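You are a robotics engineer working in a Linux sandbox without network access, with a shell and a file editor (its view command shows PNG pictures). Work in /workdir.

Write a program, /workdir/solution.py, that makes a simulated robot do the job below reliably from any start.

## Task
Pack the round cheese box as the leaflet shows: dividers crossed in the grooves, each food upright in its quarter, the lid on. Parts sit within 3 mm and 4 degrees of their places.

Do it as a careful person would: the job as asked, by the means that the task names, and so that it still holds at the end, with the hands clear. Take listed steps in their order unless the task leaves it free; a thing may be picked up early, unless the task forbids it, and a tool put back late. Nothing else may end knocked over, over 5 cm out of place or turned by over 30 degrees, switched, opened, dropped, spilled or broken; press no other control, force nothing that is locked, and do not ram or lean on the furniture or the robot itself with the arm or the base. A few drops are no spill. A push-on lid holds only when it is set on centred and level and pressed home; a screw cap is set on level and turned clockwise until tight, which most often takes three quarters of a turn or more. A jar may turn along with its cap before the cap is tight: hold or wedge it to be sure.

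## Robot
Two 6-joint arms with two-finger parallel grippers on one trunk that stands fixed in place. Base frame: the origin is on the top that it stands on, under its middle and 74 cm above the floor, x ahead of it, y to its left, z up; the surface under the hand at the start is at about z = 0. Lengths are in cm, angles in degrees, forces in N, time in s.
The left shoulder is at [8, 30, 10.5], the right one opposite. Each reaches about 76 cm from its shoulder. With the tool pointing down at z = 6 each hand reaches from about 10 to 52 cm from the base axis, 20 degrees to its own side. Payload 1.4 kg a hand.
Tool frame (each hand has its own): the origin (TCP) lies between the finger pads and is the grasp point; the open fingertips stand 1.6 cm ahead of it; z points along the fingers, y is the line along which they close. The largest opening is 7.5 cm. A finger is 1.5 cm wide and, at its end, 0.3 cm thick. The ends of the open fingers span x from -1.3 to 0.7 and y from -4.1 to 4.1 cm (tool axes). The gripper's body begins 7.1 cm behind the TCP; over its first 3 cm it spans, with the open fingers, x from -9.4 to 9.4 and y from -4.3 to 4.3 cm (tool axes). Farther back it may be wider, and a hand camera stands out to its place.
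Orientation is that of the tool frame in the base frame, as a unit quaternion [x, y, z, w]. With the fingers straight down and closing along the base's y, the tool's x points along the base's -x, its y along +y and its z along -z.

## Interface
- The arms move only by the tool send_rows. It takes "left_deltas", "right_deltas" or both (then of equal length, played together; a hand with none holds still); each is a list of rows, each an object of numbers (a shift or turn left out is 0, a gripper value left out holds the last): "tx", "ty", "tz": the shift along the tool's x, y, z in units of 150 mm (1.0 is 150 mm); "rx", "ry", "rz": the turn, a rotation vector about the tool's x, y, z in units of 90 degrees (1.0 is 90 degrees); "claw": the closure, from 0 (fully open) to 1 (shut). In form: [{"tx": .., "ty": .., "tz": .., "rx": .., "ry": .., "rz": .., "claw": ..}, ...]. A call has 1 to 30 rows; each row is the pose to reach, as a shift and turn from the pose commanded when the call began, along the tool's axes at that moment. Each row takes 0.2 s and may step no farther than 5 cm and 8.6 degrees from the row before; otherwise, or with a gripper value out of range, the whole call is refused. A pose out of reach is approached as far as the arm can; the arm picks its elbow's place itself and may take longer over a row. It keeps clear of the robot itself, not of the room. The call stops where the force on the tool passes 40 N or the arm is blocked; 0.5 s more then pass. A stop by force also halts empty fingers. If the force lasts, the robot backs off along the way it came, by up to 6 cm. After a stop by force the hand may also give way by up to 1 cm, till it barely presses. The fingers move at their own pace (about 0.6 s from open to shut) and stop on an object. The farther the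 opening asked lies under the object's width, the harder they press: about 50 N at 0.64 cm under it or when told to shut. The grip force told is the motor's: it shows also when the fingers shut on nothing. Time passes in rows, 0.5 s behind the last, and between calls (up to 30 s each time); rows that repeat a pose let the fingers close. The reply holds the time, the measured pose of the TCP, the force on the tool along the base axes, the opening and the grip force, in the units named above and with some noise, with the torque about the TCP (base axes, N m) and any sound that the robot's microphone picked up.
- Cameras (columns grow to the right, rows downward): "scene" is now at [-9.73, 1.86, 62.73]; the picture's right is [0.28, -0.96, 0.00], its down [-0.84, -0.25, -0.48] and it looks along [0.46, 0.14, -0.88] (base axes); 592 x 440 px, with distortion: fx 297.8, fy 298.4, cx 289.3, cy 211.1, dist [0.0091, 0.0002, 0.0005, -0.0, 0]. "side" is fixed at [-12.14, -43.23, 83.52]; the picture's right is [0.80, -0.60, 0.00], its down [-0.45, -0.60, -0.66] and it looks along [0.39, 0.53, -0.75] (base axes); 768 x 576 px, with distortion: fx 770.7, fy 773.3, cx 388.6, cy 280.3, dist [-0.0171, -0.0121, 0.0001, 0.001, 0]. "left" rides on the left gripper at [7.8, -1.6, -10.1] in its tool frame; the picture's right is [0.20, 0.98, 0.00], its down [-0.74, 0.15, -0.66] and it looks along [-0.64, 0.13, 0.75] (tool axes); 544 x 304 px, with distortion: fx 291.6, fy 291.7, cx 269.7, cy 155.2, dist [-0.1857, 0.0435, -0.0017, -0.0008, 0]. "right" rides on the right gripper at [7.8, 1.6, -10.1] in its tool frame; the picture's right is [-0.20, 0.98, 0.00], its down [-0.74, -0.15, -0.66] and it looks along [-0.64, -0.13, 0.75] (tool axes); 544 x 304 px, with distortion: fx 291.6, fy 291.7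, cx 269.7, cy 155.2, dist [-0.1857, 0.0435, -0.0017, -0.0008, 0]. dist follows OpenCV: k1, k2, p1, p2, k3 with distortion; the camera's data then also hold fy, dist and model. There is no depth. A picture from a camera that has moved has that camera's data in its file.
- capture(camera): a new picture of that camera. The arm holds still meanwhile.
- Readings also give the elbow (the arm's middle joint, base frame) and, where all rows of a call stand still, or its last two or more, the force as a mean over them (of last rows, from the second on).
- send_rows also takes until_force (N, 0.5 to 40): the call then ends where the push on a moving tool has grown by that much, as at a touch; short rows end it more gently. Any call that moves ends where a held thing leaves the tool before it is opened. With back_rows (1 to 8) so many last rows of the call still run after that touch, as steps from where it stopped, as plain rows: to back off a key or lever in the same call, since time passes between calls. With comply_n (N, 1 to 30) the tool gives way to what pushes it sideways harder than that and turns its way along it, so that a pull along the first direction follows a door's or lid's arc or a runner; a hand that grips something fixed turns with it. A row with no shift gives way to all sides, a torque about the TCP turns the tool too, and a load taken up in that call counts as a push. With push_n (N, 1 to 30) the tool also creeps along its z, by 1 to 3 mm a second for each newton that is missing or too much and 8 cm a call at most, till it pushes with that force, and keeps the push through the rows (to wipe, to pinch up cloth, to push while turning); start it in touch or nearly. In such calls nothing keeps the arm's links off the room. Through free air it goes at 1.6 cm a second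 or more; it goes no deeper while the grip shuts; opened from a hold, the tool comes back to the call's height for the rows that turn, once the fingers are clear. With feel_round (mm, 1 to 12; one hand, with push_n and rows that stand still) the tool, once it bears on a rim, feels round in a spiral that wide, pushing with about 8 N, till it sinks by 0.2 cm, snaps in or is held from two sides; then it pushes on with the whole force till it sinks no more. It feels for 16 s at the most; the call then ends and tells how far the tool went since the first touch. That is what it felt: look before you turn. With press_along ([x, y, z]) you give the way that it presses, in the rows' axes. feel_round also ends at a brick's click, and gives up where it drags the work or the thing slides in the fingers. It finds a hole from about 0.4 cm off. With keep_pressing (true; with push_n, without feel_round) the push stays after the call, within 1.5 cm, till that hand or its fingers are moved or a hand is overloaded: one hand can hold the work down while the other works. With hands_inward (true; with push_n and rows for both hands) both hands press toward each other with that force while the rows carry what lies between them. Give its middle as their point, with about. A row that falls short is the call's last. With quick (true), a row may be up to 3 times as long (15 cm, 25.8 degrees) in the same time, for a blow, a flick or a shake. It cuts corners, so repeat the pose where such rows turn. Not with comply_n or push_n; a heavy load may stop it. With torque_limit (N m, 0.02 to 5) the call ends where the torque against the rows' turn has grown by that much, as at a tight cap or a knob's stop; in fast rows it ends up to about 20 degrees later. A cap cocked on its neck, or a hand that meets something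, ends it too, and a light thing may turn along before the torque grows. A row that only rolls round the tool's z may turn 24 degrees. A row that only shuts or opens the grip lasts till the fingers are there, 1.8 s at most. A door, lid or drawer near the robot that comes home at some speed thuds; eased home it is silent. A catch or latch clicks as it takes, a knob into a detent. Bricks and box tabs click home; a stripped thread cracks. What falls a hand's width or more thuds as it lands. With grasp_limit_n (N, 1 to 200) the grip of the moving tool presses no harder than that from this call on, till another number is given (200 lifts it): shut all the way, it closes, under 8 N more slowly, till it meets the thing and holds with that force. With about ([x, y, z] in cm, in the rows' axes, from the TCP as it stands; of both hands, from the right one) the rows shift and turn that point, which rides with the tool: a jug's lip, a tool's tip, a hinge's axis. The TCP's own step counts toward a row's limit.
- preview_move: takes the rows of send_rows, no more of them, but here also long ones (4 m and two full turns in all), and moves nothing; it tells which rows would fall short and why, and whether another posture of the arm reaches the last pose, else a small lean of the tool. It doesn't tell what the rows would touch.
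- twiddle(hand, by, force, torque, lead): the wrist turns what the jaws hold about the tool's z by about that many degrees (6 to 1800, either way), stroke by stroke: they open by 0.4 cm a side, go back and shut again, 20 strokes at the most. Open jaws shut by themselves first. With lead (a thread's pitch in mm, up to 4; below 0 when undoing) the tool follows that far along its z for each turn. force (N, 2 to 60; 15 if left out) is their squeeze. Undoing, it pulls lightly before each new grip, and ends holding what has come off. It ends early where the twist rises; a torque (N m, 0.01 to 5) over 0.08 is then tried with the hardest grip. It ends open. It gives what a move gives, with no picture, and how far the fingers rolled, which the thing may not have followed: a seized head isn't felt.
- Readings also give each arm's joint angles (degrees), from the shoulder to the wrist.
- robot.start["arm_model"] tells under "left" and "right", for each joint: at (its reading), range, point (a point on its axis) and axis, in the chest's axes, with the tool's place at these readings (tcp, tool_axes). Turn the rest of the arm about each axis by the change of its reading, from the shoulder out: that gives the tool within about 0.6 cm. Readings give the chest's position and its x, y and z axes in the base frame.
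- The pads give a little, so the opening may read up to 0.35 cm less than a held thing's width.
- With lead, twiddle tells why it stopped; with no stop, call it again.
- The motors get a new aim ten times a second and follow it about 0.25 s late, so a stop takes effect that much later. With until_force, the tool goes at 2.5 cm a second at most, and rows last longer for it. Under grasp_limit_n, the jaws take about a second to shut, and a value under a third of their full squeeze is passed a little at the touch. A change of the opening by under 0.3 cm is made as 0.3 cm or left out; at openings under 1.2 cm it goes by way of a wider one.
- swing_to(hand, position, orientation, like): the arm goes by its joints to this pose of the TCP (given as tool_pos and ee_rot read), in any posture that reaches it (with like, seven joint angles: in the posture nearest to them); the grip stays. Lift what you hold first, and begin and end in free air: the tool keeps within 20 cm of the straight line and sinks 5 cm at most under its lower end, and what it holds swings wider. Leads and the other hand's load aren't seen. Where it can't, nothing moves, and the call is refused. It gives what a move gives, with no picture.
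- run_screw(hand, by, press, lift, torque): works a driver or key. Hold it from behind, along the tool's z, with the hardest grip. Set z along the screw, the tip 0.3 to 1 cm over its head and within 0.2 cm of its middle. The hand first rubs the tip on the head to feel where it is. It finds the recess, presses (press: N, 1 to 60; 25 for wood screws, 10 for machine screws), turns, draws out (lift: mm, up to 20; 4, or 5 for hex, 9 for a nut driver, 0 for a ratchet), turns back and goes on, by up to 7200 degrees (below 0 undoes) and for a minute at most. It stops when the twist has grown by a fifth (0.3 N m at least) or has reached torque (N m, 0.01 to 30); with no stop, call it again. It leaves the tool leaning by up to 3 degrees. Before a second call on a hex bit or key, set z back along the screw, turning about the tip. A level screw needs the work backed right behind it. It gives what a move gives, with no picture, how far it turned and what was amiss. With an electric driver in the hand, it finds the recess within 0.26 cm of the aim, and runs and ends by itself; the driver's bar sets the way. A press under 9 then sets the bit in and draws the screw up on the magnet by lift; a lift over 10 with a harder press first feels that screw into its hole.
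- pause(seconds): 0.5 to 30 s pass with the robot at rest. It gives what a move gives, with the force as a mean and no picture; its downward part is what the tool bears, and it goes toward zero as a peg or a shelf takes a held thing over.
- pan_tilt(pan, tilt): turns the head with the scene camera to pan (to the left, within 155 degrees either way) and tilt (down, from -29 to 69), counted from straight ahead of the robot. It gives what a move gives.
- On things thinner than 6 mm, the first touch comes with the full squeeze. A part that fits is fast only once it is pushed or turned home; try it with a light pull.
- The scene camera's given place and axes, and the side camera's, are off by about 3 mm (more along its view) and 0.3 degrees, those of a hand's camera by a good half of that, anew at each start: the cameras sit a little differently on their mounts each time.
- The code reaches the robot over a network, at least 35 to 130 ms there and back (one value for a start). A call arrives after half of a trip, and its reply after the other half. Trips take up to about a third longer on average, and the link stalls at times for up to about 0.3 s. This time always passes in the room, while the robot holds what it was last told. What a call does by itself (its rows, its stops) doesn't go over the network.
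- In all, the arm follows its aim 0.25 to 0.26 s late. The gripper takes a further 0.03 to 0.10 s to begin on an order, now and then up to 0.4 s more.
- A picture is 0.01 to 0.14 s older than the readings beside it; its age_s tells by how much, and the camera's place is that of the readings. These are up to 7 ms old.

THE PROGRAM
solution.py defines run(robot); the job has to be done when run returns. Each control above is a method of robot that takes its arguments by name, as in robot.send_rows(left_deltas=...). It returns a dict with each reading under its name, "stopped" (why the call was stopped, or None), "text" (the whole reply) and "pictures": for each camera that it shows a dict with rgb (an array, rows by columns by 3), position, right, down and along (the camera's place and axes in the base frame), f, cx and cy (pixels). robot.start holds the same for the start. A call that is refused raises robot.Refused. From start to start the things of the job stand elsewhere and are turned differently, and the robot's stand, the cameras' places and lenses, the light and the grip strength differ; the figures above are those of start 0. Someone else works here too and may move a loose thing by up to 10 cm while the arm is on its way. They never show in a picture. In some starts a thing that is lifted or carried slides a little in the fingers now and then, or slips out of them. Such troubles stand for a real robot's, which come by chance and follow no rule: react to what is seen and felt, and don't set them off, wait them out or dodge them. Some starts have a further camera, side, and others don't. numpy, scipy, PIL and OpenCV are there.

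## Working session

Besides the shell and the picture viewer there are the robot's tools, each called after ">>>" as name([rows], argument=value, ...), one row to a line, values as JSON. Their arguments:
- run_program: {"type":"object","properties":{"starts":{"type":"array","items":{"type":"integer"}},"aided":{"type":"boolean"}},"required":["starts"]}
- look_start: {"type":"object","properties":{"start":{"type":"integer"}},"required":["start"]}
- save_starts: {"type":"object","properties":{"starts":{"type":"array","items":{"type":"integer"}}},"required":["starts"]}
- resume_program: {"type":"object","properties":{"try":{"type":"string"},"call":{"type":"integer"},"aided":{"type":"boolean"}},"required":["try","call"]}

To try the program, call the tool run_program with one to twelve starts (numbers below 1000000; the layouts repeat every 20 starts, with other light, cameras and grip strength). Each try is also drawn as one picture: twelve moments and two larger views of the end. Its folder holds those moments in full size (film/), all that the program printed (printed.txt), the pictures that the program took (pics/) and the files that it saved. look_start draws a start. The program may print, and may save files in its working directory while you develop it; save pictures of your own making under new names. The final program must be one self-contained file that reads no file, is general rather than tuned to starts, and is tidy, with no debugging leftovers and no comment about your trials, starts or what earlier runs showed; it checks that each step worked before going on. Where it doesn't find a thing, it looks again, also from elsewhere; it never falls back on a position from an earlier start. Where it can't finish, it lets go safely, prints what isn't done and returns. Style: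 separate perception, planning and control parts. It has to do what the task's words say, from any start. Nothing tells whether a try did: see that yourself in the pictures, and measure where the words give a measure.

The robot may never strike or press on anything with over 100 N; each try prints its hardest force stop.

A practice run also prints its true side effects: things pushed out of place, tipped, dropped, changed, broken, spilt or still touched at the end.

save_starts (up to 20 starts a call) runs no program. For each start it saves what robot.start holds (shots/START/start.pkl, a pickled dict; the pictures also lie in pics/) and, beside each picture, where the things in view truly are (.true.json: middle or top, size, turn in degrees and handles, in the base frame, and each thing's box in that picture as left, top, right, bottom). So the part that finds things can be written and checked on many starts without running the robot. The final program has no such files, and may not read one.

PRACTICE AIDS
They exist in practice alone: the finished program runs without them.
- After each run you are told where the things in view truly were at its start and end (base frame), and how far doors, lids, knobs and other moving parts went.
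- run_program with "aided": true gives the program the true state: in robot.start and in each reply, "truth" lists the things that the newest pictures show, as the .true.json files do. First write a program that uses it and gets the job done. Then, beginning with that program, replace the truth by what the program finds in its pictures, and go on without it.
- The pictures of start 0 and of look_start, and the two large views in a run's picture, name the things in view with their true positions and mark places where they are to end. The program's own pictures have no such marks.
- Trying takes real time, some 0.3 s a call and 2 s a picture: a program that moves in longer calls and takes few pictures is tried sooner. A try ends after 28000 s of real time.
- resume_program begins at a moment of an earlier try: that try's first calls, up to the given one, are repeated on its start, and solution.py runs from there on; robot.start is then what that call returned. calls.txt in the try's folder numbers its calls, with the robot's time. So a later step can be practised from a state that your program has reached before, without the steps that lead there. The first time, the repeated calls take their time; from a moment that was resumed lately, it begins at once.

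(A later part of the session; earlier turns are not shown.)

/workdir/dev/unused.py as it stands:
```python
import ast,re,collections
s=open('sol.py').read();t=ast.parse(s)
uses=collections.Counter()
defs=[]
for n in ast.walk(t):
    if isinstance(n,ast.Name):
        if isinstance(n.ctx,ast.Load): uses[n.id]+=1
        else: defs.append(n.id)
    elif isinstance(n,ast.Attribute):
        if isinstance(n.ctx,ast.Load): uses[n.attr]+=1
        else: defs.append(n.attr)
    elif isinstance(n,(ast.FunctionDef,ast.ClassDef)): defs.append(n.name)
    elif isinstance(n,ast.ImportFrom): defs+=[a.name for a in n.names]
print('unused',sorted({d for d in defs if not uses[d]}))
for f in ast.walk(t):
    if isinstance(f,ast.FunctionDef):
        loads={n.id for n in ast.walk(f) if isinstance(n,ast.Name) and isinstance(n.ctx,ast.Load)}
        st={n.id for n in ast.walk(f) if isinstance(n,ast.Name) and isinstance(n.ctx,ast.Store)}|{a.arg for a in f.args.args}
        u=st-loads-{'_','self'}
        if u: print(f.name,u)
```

>>> run_program(starts=[182,183,184,185,186,187,188,189,190,191,192,193], aided=true)

```text
start 182: the program ran to its end; ended at 524 s after 256 calls; force stops 0; side effects: none; picture: runs/028_start182/film.png
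truly, at the start (base frame, cm): round cheese box middle [27.7, 15.6, 2.8], turned -87.0 degrees; notched divider middle [35.5, -12.6, 2.6], turned -89.0 degrees; notched divider middle [40.0, -12.5, 2.6], turned -89.0 degrees; waxed cheddar truckle middle [19.4, -17.8, 2.3], turned -89.0 degrees; cracker stack middle [19.3, -7.8, 2.5], turned -89.0 degrees; herb goat cheese middle [28.1, -17.7, 2.2], turned -89.0 degrees; fig chutney jar middle [28.0, -7.7, 2.6], turned -89.0 degrees; round box lid middle [28.6, 40.5, 2.4], turned -93.0 degrees; lid tray middle [28.6, 40.5, 0.6], turned -93.0 degrees; picnic cheese box leaflet middle [54.8, 13.1, 13.3], turned -91.0 degrees; picnic tray middle [28.8, -12.6, 1.0], turned -89.0 degrees
truly, at the end (base frame, cm): round cheese box middle [27.7, 15.6, 2.8], turned -87.0 degrees; notched divider middle [27.7, 15.7, 2.7], turned -87.0 degrees; notched divider middle [27.8, 15.6, 2.7], turned 2.0 degrees; waxed cheddar truckle middle [31.1, 12.6, 2.4], turned -61.0 degrees; cracker stack middle [30.8, 18.9, 2.6], turned 28.0 degrees; herb goat cheese middle [24.4, 18.5, 2.3], turned -31.0 degrees; fig chutney jar middle [24.7, 12.3, 2.7], turned -88.0 degrees; round box lid middle [27.8, 15.7, 6.4], turned -150.0 degrees; green napkin middle [17.9, 84.6, 2.0], its own corners [[8.5, 80.9, 0.1], [13.8, 91.7, 0.1], [15.7, 88.2, 2.9], [27.3, 74.1, 0.1]], 25% lying open; picnic tray middle [28.8, -12.6, 1.0], turned -89.0 degrees
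A 0.00/-0.00/0.0 B 0.00/-0.00/0.0 ch 0.22/0.00/0.0 ch 0.10/0.00/0.0 cr 0.03/0.00/0.0 go 0.09/-0.00/0.0 ja 0.15/0.01/0.0 li 0.14/0.01/0.2 t524 cpu76 pics96 calls256

start 183: the program ran to its end; ended at 467 s after 222 calls; force stops 0; side effects: none; picture: runs/028_start183/film.png
truly, at the start (base frame, cm): round cheese box middle [30.7, 10.2, 2.8], turned -94.0 degrees; notched divider middle [39.7, -17.1, 2.6], turned -91.0 degrees; notched divider middle [44.2, -17.2, 2.6], turned -91.0 degrees; waxed cheddar truckle middle [23.4, -21.8, 2.3], turned -91.0 degrees; cracker stack middle [23.6, -11.8, 2.5], turned -91.0 degrees; herb goat cheese middle [32.1, -22.0, 2.2], turned -91.0 degrees; fig chutney jar middle [32.3, -12.0, 2.6], turned -91.0 degrees; round box lid middle [33.1, 34.8, 2.4], turned -88.0 degrees; lid tray middle [33.1, 34.8, 0.6], turned -88.0 degrees; picnic tray middle [33.0, -17.0, 1.0], turned -91.0 degrees; picnic cheese box leaflet middle [59.8, 11.6, 13.3], turned -90.0 degrees
truly, at the end (base frame, cm): round cheese box middle [30.7, 10.4, 2.8], turned -94.0 degrees; notched divider middle [30.7, 10.4, 2.7], turned -94.0 degrees; notched divider middle [30.7, 10.4, 2.7], turned 176.0 degrees; waxed cheddar truckle middle [33.7, 6.8, 2.4], turned -15.0 degrees; cracker stack middle [34.1, 13.3, 2.6], turned 14.0 degrees; herb goat cheese middle [27.6, 13.7, 2.3], turned -26.0 degrees; fig chutney jar middle [27.1, 7.2, 2.7], turned -78.0 degrees; round box lid middle [30.7, 10.4, 6.4], turned -131.0 degrees; picnic tray middle [33.0, -17.0, 1.0], turned -91.0 degrees; green napkin middle [22.9, 79.6, 2.0], its own corners [[13.5, 75.9, 0.1], [18.8, 86.7, 0.1], [20.7, 83.2, 2.9], [32.3, 69.1, 0.1]],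 25% lying open
A 0.00/0.00/0.0 B 0.00/0.00/0.0 ch 0.04/0.00/0.0 cr 0.03/0.00/0.0 go 0.08/0.00/0.0 ja 0.08/0.01/0.0 li 0.24/0.01/0.6 t467 cpu66 pics86 calls222

start 184: the program ran to its end; ended at 507 s after 259 calls; force stops 0; side effects: none; picture: runs/028_start184/film.png
truly, at the start (base frame, cm): round cheese box middle [27.4, 16.6, 2.8], turned -97.0 degrees; notched divider middle [34.2, -12.2, 2.6], turned -93.0 degrees; notched divider middle [38.7, -12.4, 2.6], turned -93.0 degrees; waxed cheddar truckle middle [17.7, -16.4, 2.3], turned -93.0 degrees; cracker stack middle [18.2, -6.5, 2.5], turned -93.0 degrees; herb goat cheese middle [26.4, -16.9, 2.2], turned -93.0 degrees; fig chutney jar middle [26.9, -6.9, 2.6], turned -93.0 degrees; round box lid middle [28.0, 41.8, 2.4], turned -89.0 degrees; lid tray middle [28.0, 41.8, 0.6], turned -89.0 degrees; picnic cheese box leaflet middle [55.9, 14.3, 13.3], turned -92.0 degrees; picnic tray middle [27.5, -11.9, 1.0], turned -93.0 degrees
truly, at the end (base frame, cm): round cheese box middle [27.4, 16.8, 2.8], turned -97.0 degrees; notched divider middle [27.5, 16.8, 2.7], turned -97.0 degrees; notched divider middle [27.5, 16.8, 2.7], turned -7.0 degrees; waxed cheddar truckle middle [30.2, 13.3, 2.4], turned -72.0 degrees; cracker stack middle [31.0, 19.6, 2.6], turned 11.0 degrees; herb goat cheese middle [24.7, 20.6, 2.3], turned -82.0 degrees; fig chutney jar middle [23.7, 14.0, 2.7], turned -99.0 degrees; round box lid middle [27.4, 16.8, 6.4], turned -147.0 degrees; green napkin middle [17.9, 84.6, 2.0], its own corners [[8.5, 80.9, 0.1], [13.8, 91.7, 0.1], [15.7, 88.2, 2.9], [27.3, 74.1, 0.1]], 25% lying open; picnic tray middle [27.5, -11.9, 1.0], turned -93.0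 degrees
A 0.00/0.00/0.0 B 0.00/0.00/0.0 ch 0.14/0.00/0.0 cr 0.07/0.00/0.0 go 0.03/0.00/0.0 go 0.08/0.00/0.0 ja 0.02/0.01/0.0 li 0.20/-0.01/0.2 t507 cpu76 pics101 calls259

start 185: the program ran to its end; ended at 595 s after 290 calls; force stops 0; side effects: none; picture: runs/028_start185/film.png
truly, at the start (base frame, cm): round cheese box middle [33.3, 9.4, 2.8], turned -100.0 degrees; notched divider middle [40.2, -14.5, 2.6], turned -85.0 degrees; notched divider middle [44.6, -14.1, 2.6], turned -85.0 degrees; waxed cheddar truckle middle [24.4, -20.8, 2.3], turned -85.0 degrees; cracker stack middle [23.6, -10.8, 2.5], turned -85.0 degrees; herb goat cheese middle [33.1, -20.1, 2.2], turned -85.0 degrees; fig chutney jar middle [32.3, -10.1, 2.6], turned -85.0 degrees; round box lid middle [33.3, 36.2, 2.4], turned -95.0 degrees; lid tray middle [33.3, 36.2, 0.6], turned -95.0 degrees; picnic tray middle [33.5, -15.0, 1.0], turned -85.0 degrees; picnic cheese box leaflet middle [61.9, 10.2, 13.3], turned -91.0 degrees
truly, at the end (base frame, cm): round cheese box middle [33.3, 9.4, 2.8], turned -100.0 degrees; notched divider middle [33.4, 9.4, 2.7], turned 80.0 degrees; notched divider middle [33.5, 9.4, 2.7], turned 170.0 degrees; waxed cheddar truckle middle [36.0, 5.7, 2.4], turned -91.0 degrees; cracker stack middle [37.1, 11.9, 2.6], turned 15.0 degrees; herb goat cheese middle [30.9, 13.0, 2.3], turned -31.0 degrees; fig chutney jar middle [29.6, 6.8, 2.7], turned -88.0 degrees; round box lid middle [33.3, 9.4, 6.4], turned -151.0 degrees; picnic tray middle [33.5, -15.0, 1.0], turned -85.0 degrees; green napkin middle [22.9, 79.6, 2.0], its own corners [[13.5, 75.9, 0.1], [18.8, 86.7, 0.1], [20.7, 83.2, 2.9], [32.3, 69.1, 0.1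]], 25% lying open
A 0.00/-0.00/0.0 B 0.00/0.00/0.0 ch 0.14/0.00/0.0 ch 0.07/0.00/0.0 cr 0.03/0.00/0.0 go 0.09/0.00/0.0 ja 0.10/0.01/0.0 li 0.32/0.06/0.4 t595 cpu82 pics106 calls290

start 186: the program ran to its end; ended at 618 s after 290 calls; force stops 0; side effects: none; picture: runs/028_start186/film.png
truly, at the start (base frame, cm): round cheese box middle [30.4, 9.6, 2.8], turned -90.0 degrees; notched divider middle [39.9, -16.2, 2.6], turned -90.0 degrees; notched divider middle [44.4, -16.2, 2.6], turned -90.0 degrees; waxed cheddar truckle middle [23.7, -21.4, 2.3], turned -90.0 degrees; cracker stack middle [23.6, -11.4, 2.5], turned -90.0 degrees; herb goat cheese middle [32.4, -21.3, 2.2], turned -90.0 degrees; fig chutney jar middle [32.3, -11.3, 2.6], turned -90.0 degrees; round box lid middle [33.1, 34.3, 2.4], turned -84.0 degrees; lid tray middle [33.1, 34.3, 0.6], turned -84.0 degrees; picnic tray middle [33.2, -16.3, 1.0], turned -90.0 degrees; picnic cheese box leaflet middle [60.6, 10.1, 13.3], turned -93.0 degrees
truly, at the end (base frame, cm): round cheese box middle [30.4, 9.6, 2.8], turned -90.0 degrees; notched divider middle [30.4, 9.7, 2.7], turned -90.0 degrees; notched divider middle [30.4, 9.6, 2.7], turned -180.0 degrees; waxed cheddar truckle middle [33.7, 6.6, 2.4], turned -124.0 degrees; cracker stack middle [33.7, 13.0, 2.6], turned 21.0 degrees; herb goat cheese middle [27.3, 12.8, 2.3], turned -24.0 degrees; fig chutney jar middle [27.3, 6.4, 2.7], turned -80.0 degrees; round box lid middle [30.5, 9.7, 6.4], turned -134.0 degrees; green napkin middle [22.9, 79.6, 2.0], its own corners [[13.5, 75.9, 0.1], [18.8, 86.7, 0.1], [20.7, 83.2, 2.9], [32.3, 69.1, 0.1]], 25% lying open; picnic tray middle [33.2, -16.3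, 1.0], turned -90.0 degrees
Setback: the right hand was stopped: stopped in row 10 (right hand): the held thing left the tool; the commanded pose is now the measured one
Setback: the left hand was stopped: stopped in row 9 (left hand): the held thing left the tool; the commanded pose is now the measured one
A 0.00/-0.00/0.0 B 0.00/-0.00/0.0 ch 0.04/0.00/0.0 cr 0.07/0.01/0.0 go 0.24/0.00/0.0 ja 0.10/0.00/0.0 li 0.11/0.07/0.3 t618 cpu86 pics104 calls290

start 187: the program ran to its end; ended at 413 s after 214 calls; force stops 0; side effects: none; picture: runs/028_start187/film.png
truly, at the start (base frame, cm): round cheese box middle [27.7, 30.7, 2.8], turned -101.0 degrees; notched divider middle [34.2, 6.4, 2.6], turned -92.0 degrees; notched divider middle [38.7, 6.3, 2.6], turned -92.0 degrees; waxed cheddar truckle middle [17.9, 1.9, 2.3], turned -92.0 degrees; cracker stack middle [18.1, 11.9, 2.5], turned -92.0 degrees; herb goat cheese middle [26.5, 1.6, 2.2], turned -92.0 degrees; fig chutney jar middle [26.8, 11.6, 2.6], turned -92.0 degrees; round box lid middle [29.0, 54.7, 2.4], turned -86.0 degrees; picnic cheese box leaflet middle [54.7, 27.9, 13.3], turned -91.0 degrees; picnic tray middle [27.5, 6.6, 1.0], turned -92.0 degrees; lid tray middle [29.0, 54.7, 0.6], turned -86.0 degrees
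truly, at the end (base frame, cm): round cheese box middle [21.6, 31.9, 2.8], turned -100.0 degrees; notched divider middle [21.7, 31.9, 2.7], turned 80.0 degrees; notched divider middle [21.7, 31.9, 2.7], turned -10.0 degrees; waxed cheddar truckle middle [24.2, 28.2, 2.4], turned -79.0 degrees; cracker stack middle [25.5, 34.5, 2.6], turned 0.0 degrees; herb goat cheese middle [19.0, 35.7, 2.3], turned -94.0 degrees; fig chutney jar middle [18.0, 29.2, 2.7], turned -26.0 degrees; round box lid middle [21.6, 32.0, 6.4], turned -97.0 degrees; lid tray middle [29.0, 54.7, 0.6], turned -86.0 degrees; green napkin middle [17.9, 99.6, 2.0], its own corners [[8.5, 95.9, 0.1], [13.8, 106.7, 0.1], [15.7, 103.2, 2.9], [27.3, 89.1, 0.1]], 25% lying open
A 0.00/0.00/0.0 B 0.00/0.00/0.0 ch 0.16/0.00/0.0 cr 0.03/0.00/0.0 go 0.09/0.00/0.0 ja 0.17/0.00/0.0 li 0.13/-0.02/0.4 t413 cpu61 pics86 calls214

start 188: the program ran to its end; ended at 478 s after 231 calls; force stops 0; side effects: none; picture: runs/028_start188/film.png
truly, at the start (base frame, cm): round cheese box middle [30.8, 10.0, 2.8], turned -81.0 degrees; notched divider middle [39.5, -17.8, 2.6], turned -92.0 degrees; notched divider middle [44.0, -18.0, 2.6], turned -92.0 degrees; waxed cheddar truckle middle [23.1, -22.1, 2.3], turned -92.0 degrees; cracker stack middle [23.5, -12.1, 2.5], turned -92.0 degrees; herb goat cheese middle [31.8, -22.5, 2.2], turned -92.0 degrees; fig chutney jar middle [32.2, -12.5, 2.6], turned -92.0 degrees; round box lid middle [33.3, 36.3, 2.4], turned -100.0 degrees; lid tray middle [33.3, 36.3, 0.6], turned -100.0 degrees; picnic tray middle [32.8, -17.5, 1.0], turned -92.0 degrees; picnic cheese box leaflet middle [60.4, 10.6, 13.3], turned -87.0 degrees
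truly, at the end (base frame, cm): round cheese box middle [30.8, 10.0, 2.8], turned -80.0 degrees; notched divider middle [30.9, 10.1, 2.7], turned -80.0 degrees; notched divider middle [30.9, 10.0, 2.7], turned -170.0 degrees; waxed cheddar truckle middle [34.6, 7.4, 2.4], turned -65.0 degrees; cracker stack middle [33.6, 13.8, 2.6], turned 28.0 degrees; herb goat cheese middle [27.1, 12.6, 2.3], turned -16.0 degrees; fig chutney jar middle [28.3, 6.4, 2.7], turned -74.0 degrees; round box lid middle [30.9, 10.1, 6.4], turned -151.0 degrees; picnic tray middle [32.8, -17.5, 1.0], turned -92.0 degrees; green napkin middle [22.9, 79.6, 2.0], its own corners [[13.5, 75.9, 0.1], [18.8, 86.7, 0.1], [20.7, 83.2, 2.9], [32.3, 69.1, 0.1]], 25% lying open
A 0.00/-0.00/0.0 B 0.00/-0.00/0.0 ch 0.08/0.00/0.0 cr 0.05/0.01/0.0 go 0.04/0.01/0.0 ja 0.18/0.01/0.0 li 0.14/0.08/0.2 t478 cpu66 pics86 calls231

start 189: the program ran to its end; ended at 624 s after 315 calls; force stops 0; side effects: none; picture: runs/028_start189/film.png
truly, at the start (base frame, cm): round cheese box middle [31.6, 11.7, 2.8], turned -99.0 degrees; notched divider middle [40.0, -18.6, 2.6], turned -99.0 degrees; notched divider middle [44.5, -19.2, 2.6], turned -99.0 degrees; waxed cheddar truckle middle [23.3, -21.1, 2.3], turned -99.0 degrees; cracker stack middle [24.7, -11.2, 2.5], turned -99.0 degrees; herb goat cheese middle [31.9, -22.4, 2.2], turned -99.0 degrees; fig chutney jar middle [33.3, -12.5, 2.6], turned -99.0 degrees; round box lid middle [33.9, 35.0, 2.4], turned -89.0 degrees; lid tray middle [33.9, 35.0, 0.6], turned -89.0 degrees; picnic tray middle [33.4, -17.6, 1.0], turned -99.0 degrees; picnic cheese box leaflet middle [59.1, 10.0, 13.3], turned -90.0 degrees
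truly, at the end (base frame, cm): round cheese box middle [31.8, 11.7, 2.8], turned -99.0 degrees; notched divider middle [31.8, 11.7, 2.7], turned -99.0 degrees; notched divider middle [31.9, 11.7, 2.7], turned 171.0 degrees; waxed cheddar truckle middle [34.5, 8.1, 2.4], turned -35.0 degrees; cracker stack middle [35.6, 14.4, 2.6], turned 4.0 degrees; herb goat cheese middle [29.2, 15.3, 2.3], turned -34.0 degrees; fig chutney jar middle [28.0, 9.0, 2.7], turned -96.0 degrees; round box lid middle [31.7, 11.8, 6.4], turned -142.0 degrees; picnic tray middle [33.4, -17.6, 1.0], turned -99.0 degrees; green napkin middle [22.9, 79.6, 2.0], its own corners [[13.5, 75.9, 0.1], [18.8, 86.7, 0.1], [20.7, 83.2, 2.9], [32.3, 69.1, 0.1]], 25% lying open
Setback: the right hand was stopped: stopped in row 8 (right hand): the held thing left the tool; the commanded pose is now the measured one
Setback: the left hand was stopped: stopped in row 7 (left hand): the held thing left the tool; the commanded pose is now the measured one
A 0.00/0.00/0.0 B 0.00/0.00/0.0 ch 0.13/-0.00/0.0 ch 0.12/0.00/0.0 cr 0.02/0.00/0.0 go 0.08/0.00/0.0 ja 0.04/0.01/0.0 li 0.24/0.01/0.2 t624 cpu93 pics119 calls315

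start 190: the program ran to its end; ended at 654 s after 299 calls; force stops 0; side effects: none; picture: runs/028_start190/film.png
truly, at the start (base frame, cm): round cheese box middle [30.4, 10.7, 2.8], turned -68.0 degrees; notched divider middle [39.8, -17.1, 2.6], turned -97.0 degrees; notched divider middle [44.2, -17.7, 2.6], turned -97.0 degrees; waxed cheddar truckle middle [23.1, -20.1, 2.3], turned -97.0 degrees; cracker stack middle [24.3, -10.2, 2.5], turned -97.0 degrees; herb goat cheese middle [31.7, -21.2, 2.2], turned -97.0 degrees; fig chutney jar middle [32.9, -11.3, 2.6], turned -97.0 degrees; round box lid middle [34.3, 36.8, 2.4], turned -93.0 degrees; lid tray middle [34.3, 36.8, 0.6], turned -93.0 degrees; picnic tray middle [33.1, -16.3, 1.0], turned -97.0 degrees; picnic cheese box leaflet middle [60.9, 9.7, 13.3], turned -88.0 degrees
truly, at the end (base frame, cm): round cheese box middle [30.4, 10.8, 2.8], turned -68.0 degrees; notched divider middle [30.5, 10.9, 2.7], turned -68.0 degrees; notched divider middle [30.6, 10.8, 2.7], turned -158.0 degrees; waxed cheddar truckle middle [34.5, 9.0, 2.4], turned -78.0 degrees; cracker stack middle [32.3, 15.1, 2.6], turned -145.0 degrees; herb goat cheese middle [26.2, 12.6, 2.3], turned -15.0 degrees; fig chutney jar middle [28.6, 6.6, 2.7], turned -68.0 degrees; round box lid middle [30.4, 10.9, 6.4], turned -147.0 degrees; picnic tray middle [33.2, -16.3, 1.0], turned -97.0 degrees; green napkin middle [22.9, 79.6, 2.0], its own corners [[13.5, 75.9, 0.1], [18.8, 86.7, 0.1], [20.7, 83.2, 2.9], [32.3, 69.1, 0.1]], 25% lying open
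Setback: the goat cheese has been moved
A 0.00/0.00/0.0 B 0.00/-0.00/0.0 ch 0.20/-0.00/0.0 cr 0.05/0.00/0.0 go 0.06/0.00/0.0 go 0.03/0.00/0.0 ja 0.17/0.01/0.0 ja 0.07/0.01/0.0 li 0.17/-0.02/0.4 t654 cpu90 pics108 calls299

start 191: the program ran to its end; ended at 459 s after 227 calls; force stops 0; side effects: none; picture: runs/028_start191/film.png
truly, at the start (base frame, cm): round cheese box middle [27.5, 17.1, 2.8], turned -94.0 degrees; notched divider middle [35.0, -10.9, 2.6], turned -88.0 degrees; notched divider middle [39.5, -10.7, 2.6], turned -88.0 degrees; waxed cheddar truckle middle [19.0, -16.6, 2.3], turned -88.0 degrees; cracker stack middle [18.6, -6.6, 2.5], turned -88.0 degrees; herb goat cheese middle [27.7, -16.2, 2.2], turned -88.0 degrees; fig chutney jar middle [27.3, -6.2, 2.6], turned -88.0 degrees; round box lid middle [28.0, 39.9, 2.4], turned -87.0 degrees; lid tray middle [28.0, 39.9, 0.6], turned -87.0 degrees; picnic cheese box leaflet middle [55.3, 16.1, 13.3], turned -86.0 degrees; picnic tray middle [28.3, -11.2, 1.0], turned -88.0 degrees
truly, at the end (base frame, cm): round cheese box middle [27.6, 17.1, 2.8], turned -94.0 degrees; notched divider middle [27.7, 17.1, 2.7], turned -94.0 degrees; notched divider middle [27.7, 17.1, 2.7], turned -4.0 degrees; waxed cheddar truckle middle [30.6, 13.7, 2.4], turned -64.0 degrees; cracker stack middle [31.1, 20.2, 2.6], turned 17.0 degrees; herb goat cheese middle [24.6, 20.4, 2.3], turned -41.0 degrees; fig chutney jar middle [24.1, 14.2, 2.7], turned -94.0 degrees; round box lid middle [27.5, 17.2, 6.4], turned -140.0 degrees; green napkin middle [17.9, 84.6, 2.0], its own corners [[8.5, 80.9, 0.1], [13.8, 91.7, 0.1], [15.7, 88.2, 2.9], [27.3, 74.1, 0.1]], 25%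 lying open; picnic tray middle [28.3, -11.2, 1.0], turned -88.0 degrees
A 0.00/0.00/0.0 B 0.00/0.00/0.0 ch 0.11/-0.00/0.0 cr 0.13/0.01/0.0 go 0.04/0.00/0.0 ja 0.07/0.01/0.0 li 0.31/-0.03/0.4 t459 cpu67 pics86 calls227

start 192: the program ran to its end; ended at 465 s after 243 calls; force stops 0; side effects: none; picture: runs/028_start192/film.png
truly, at the start (base frame, cm): round cheese box middle [23.2, 29.5, 2.8], turned -85.0 degrees; notched divider middle [31.0, 2.9, 2.6], turned -88.0 degrees; notched divider middle [35.5, 3.1, 2.6], turned -88.0 degrees; waxed cheddar truckle middle [15.0, -2.7, 2.3], turned -88.0 degrees; cracker stack middle [14.6, 7.3, 2.5], turned -88.0 degrees; herb goat cheese middle [23.7, -2.4, 2.2], turned -88.0 degrees; fig chutney jar middle [23.3, 7.6, 2.6], turned -88.0 degrees; round box lid middle [23.1, 56.5, 2.4], turned -84.0 degrees; picnic cheese box leaflet middle [49.1, 30.0, 13.3], turned -90.0 degrees; picnic tray middle [24.3, 2.7, 1.0], turned -88.0 degrees; lid tray middle [23.1, 56.5, 0.6], turned -84.0 degrees
truly, at the end (base frame, cm): round cheese box middle [23.2, 29.5, 2.8], turned -85.0 degrees; notched divider middle [23.2, 29.5, 2.7], turned -85.0 degrees; notched divider middle [23.2, 29.5, 2.7], turned 5.0 degrees; waxed cheddar truckle middle [26.7, 26.6, 2.4], turned -54.0 degrees; cracker stack middle [26.1, 33.0, 2.6], turned 25.0 degrees; herb goat cheese middle [19.6, 32.5, 2.3], turned -66.0 degrees; round box lid middle [23.1, 29.5, 6.4], turned -121.0 degrees; lid tray middle [23.1, 56.5, 0.6], turned -84.0 degrees; green napkin middle [12.9, 99.6, 2.0], its own corners [[3.5, 95.9, 0.1], [8.8, 106.7, 0.1], [10.7, 103.2, 2.9], [22.3, 89.1, 0.1]], 25% lying open; picnic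 tray middle [24.3, 2.7, 1.0], turned -88.0 degrees
A 0.00/0.00/0.0 B 0.00/0.00/0.0 ch 0.12/0.00/0.0 cr 0.05/0.00/0.0 go 0.03/0.00/0.0 ja 0.27/0.01/0.0 ja 0.06/0.01/0.0 li 0.17/-0.01/0.3 t465 cpu71 pics96 calls243

start 193: the program ran to its end; ended at 590 s after 296 calls; force stops 0; side effects: none; picture: runs/028_start193/film.png
truly, at the start (base frame, cm): round cheese box middle [22.2, 20.4, 2.8], turned -84.0 degrees; notched divider middle [29.2, -7.4, 2.6], turned -105.0 degrees; notched divider middle [33.6, -8.5, 2.6], turned -105.0 degrees; waxed cheddar truckle middle [12.3, -8.1, 2.3], turned -105.0 degrees; cracker stack middle [14.8, 1.6, 2.5], turned -105.0 degrees; herb goat cheese middle [20.7, -10.3, 2.2], turned -105.0 degrees; fig chutney jar middle [23.2, -0.6, 2.6], turned -105.0 degrees; round box lid middle [24.1, 46.4, 2.4], turned -87.0 degrees; picnic cheese box leaflet middle [50.5, 20.1, 13.3], turned -92.0 degrees; lid tray middle [24.1, 46.4, 0.6], turned -87.0 degrees; picnic tray middle [22.7, -5.7, 1.0], turned -105.0 degrees
truly, at the end (base frame, cm): round cheese box middle [22.3, 20.3, 2.8], turned -85.0 degrees; notched divider middle [22.3, 20.3, 2.7], turned -85.0 degrees; notched divider middle [22.3, 20.3, 2.7], turned 5.0 degrees; waxed cheddar truckle middle [25.8, 17.5, 2.4], turned -51.0 degrees; cracker stack middle [25.2, 23.8, 2.6], turned 17.0 degrees; herb goat cheese middle [18.8, 23.3, 2.3], turned -177.0 degrees; fig chutney jar middle [19.2, 16.8, 2.7], turned -115.0 degrees; round box lid middle [22.3, 20.3, 6.4], turned -148.0 degrees; green napkin middle [12.9, 89.6, 2.0], its own corners [[3.5, 85.9, 0.1], [8.8, 96.7, 0.1], [10.7, 93.2, 2.9], [22.3, 79.1, 0.1]], 25% lying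 open; picnic tray middle [22.7, -5.7, 1.0], turned -105.0 degrees; lid tray middle [24.1, 46.4, 0.6], turned -87.0 degrees
Setback: the right hand was stopped: stopped in row 8 (right hand): the held thing left the tool; the commanded pose is now the measured one
A 0.00/-0.00/0.0 B 0.00/-0.00/0.0 ch 0.23/-0.00/0.0 ch 0.14/0.00/0.0 cr 0.07/0.00/0.0 go 0.05/0.00/0.0 ja 0.08/0.00/0.0 li 0.15/0.07/0.6 t590 cpu87 pics109 calls296
```

```bash
cd /workdir/dev; python fin.py 028; python unused.py; wc -l ../src/*.py
```

```text
start182 A -0.10,0.01,0.0/0 | B 0.01,0.10,0.0/0 | ch -0.08,-0.01,0.0/0 | cr 0.12,0.02,0.0/0 | go 0.18,0.11,0.0/0 | ja -0.11,0.08,0.0/0 | li -0.09,0.11,0.0/0 box moved 0.0
start183 A 0.00,0.00,0.0/0 | B 0.00,0.00,0.0/0 | ch 0.13,-0.01,0.0/0 | cr 0.12,-0.06,0.0/0 | go 0.17,-0.07,0.0/0 | ja 0.19,-0.12,0.0/0 | li 0.00,0.00,0.0/0 box moved 0.2
start184 A -0.01,0.10,0.0/0 | B -0.01,0.10,0.0/0 | ch -0.12,-0.04,0.0/0 | cr 0.03,-0.02,0.0/0 | go -0.19,0.11,0.0/0 | ja -0.02,-0.08,0.0/0 | li 0.00,0.00,0.0/0 box moved 0.2
start185 A -0.02,0.10,0.0/0 | B -0.03,0.20,0.0/0 | ch -0.08,0.05,0.0/0 | cr 0.13,0.06,0.0/0 | go 0.12,0.26,0.0/0 | ja -0.05,0.06,0.0/0 | li 0.00,0.00,0.0/0 box moved 0.0
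start186 A -0.10,0.00,0.0/0 | B 0.00,0.00,0.0/0 | ch -0.25,0.05,0.0/0 | cr -0.15,0.05,0.0/0 | go 0.05,0.15,0.0/0 | ja -0.05,0.15,0.0/0 | li -0.10,0.10,0.0/0 box moved 0.0
start187 A -0.02,0.10,0.0/0 | B -0.02,0.10,0.0/0 | ch -0.06,-0.05,0.0/0 | cr 0.01,0.14,0.0/0 | go -0.04,0.03,0.0/0 | ja 0.03,0.17,0.0/0 | li -0.10,-0.02,0.0/0 box moved 6.2
start188 A -0.08,0.12,0.0/0 | B 0.02,0.10,0.0/0 | ch -0.03,0.04,0.0/0 | cr -0.01,0.17,0.0/0 | go 0.05,0.06,0.0/0 | ja -0.14,0.16,0.0/0 | li -0.08,0.12,0.0/0 box moved 0.0
start189 A 0.00,0.00,0.0/0 | B -0.02,0.10,0.0/0 | ch -0.12,-0.02,0.0/0 | cr -0.01,0.08,0.0/0 | go 0.10,0.12,0.0/0 | ja 0.01,-0.08,0.0/0 | li -0.08,-0.11,0.0/0 box moved 0.2
start190 A -0.06,0.13,0.0/0 | B 0.07,0.19,0.0/179 | ch -0.05,-0.12,0.0/0 | cr -0.03,0.12,0.0/0 | go 0.01,0.03,0.0/0 | ja -0.03,0.01,0.0/0 | li -0.09,0.04,0.0/0 box moved 0.1
start191 A -0.01,0.10,0.0/0 | B -0.01,0.10,0.0/0 | ch -0.07,-0.02,0.0/0 | cr -0.09,0.03,0.0/0 | go 0.17,0.03,0.0/0 | ja -0.11,-0.04,0.0/0 | li -0.09,-0.11,0.0/0 box moved 0.1
start192 A 0.00,0.00,0.0/0 | B 0.00,0.00,0.0/0 | ch -0.06,-0.02,0.0/0 | cr 0.02,-0.06,0.0/0 | go -0.05,-0.07,0.0/0 | ja -0.02,-0.04,0.0/0 | li -0.01,-0.10,0.0/0 box moved 0.0
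start193 A 0.00,0.00,0.0/0 | B 0.00,0.00,0.0/0 | ch -0.16,-0.01,0.0/0 | cr 0.02,-0.06,0.0/0 | go -0.04,0.02,0.0/0 | ja -0.03,-0.14,0.0/0 | li 0.00,0.00,0.0/0 box moved 0.1
unused ['_', '__init__']
edges {'eye'}
patches {'eye'}
looks {'up'}
edges {'eye'}
patches {'eye'}
lookalikes {'T'}
patches {'eye'}
   133 ../src/p0_geometry.py
   593 ../src/p1_models.py
   685 ../src/p2_perception.py
   284 ../src/p3_planning.py
   136 ../src/p4_control.py
   540 ../src/p5_job.py
  2371 total
```

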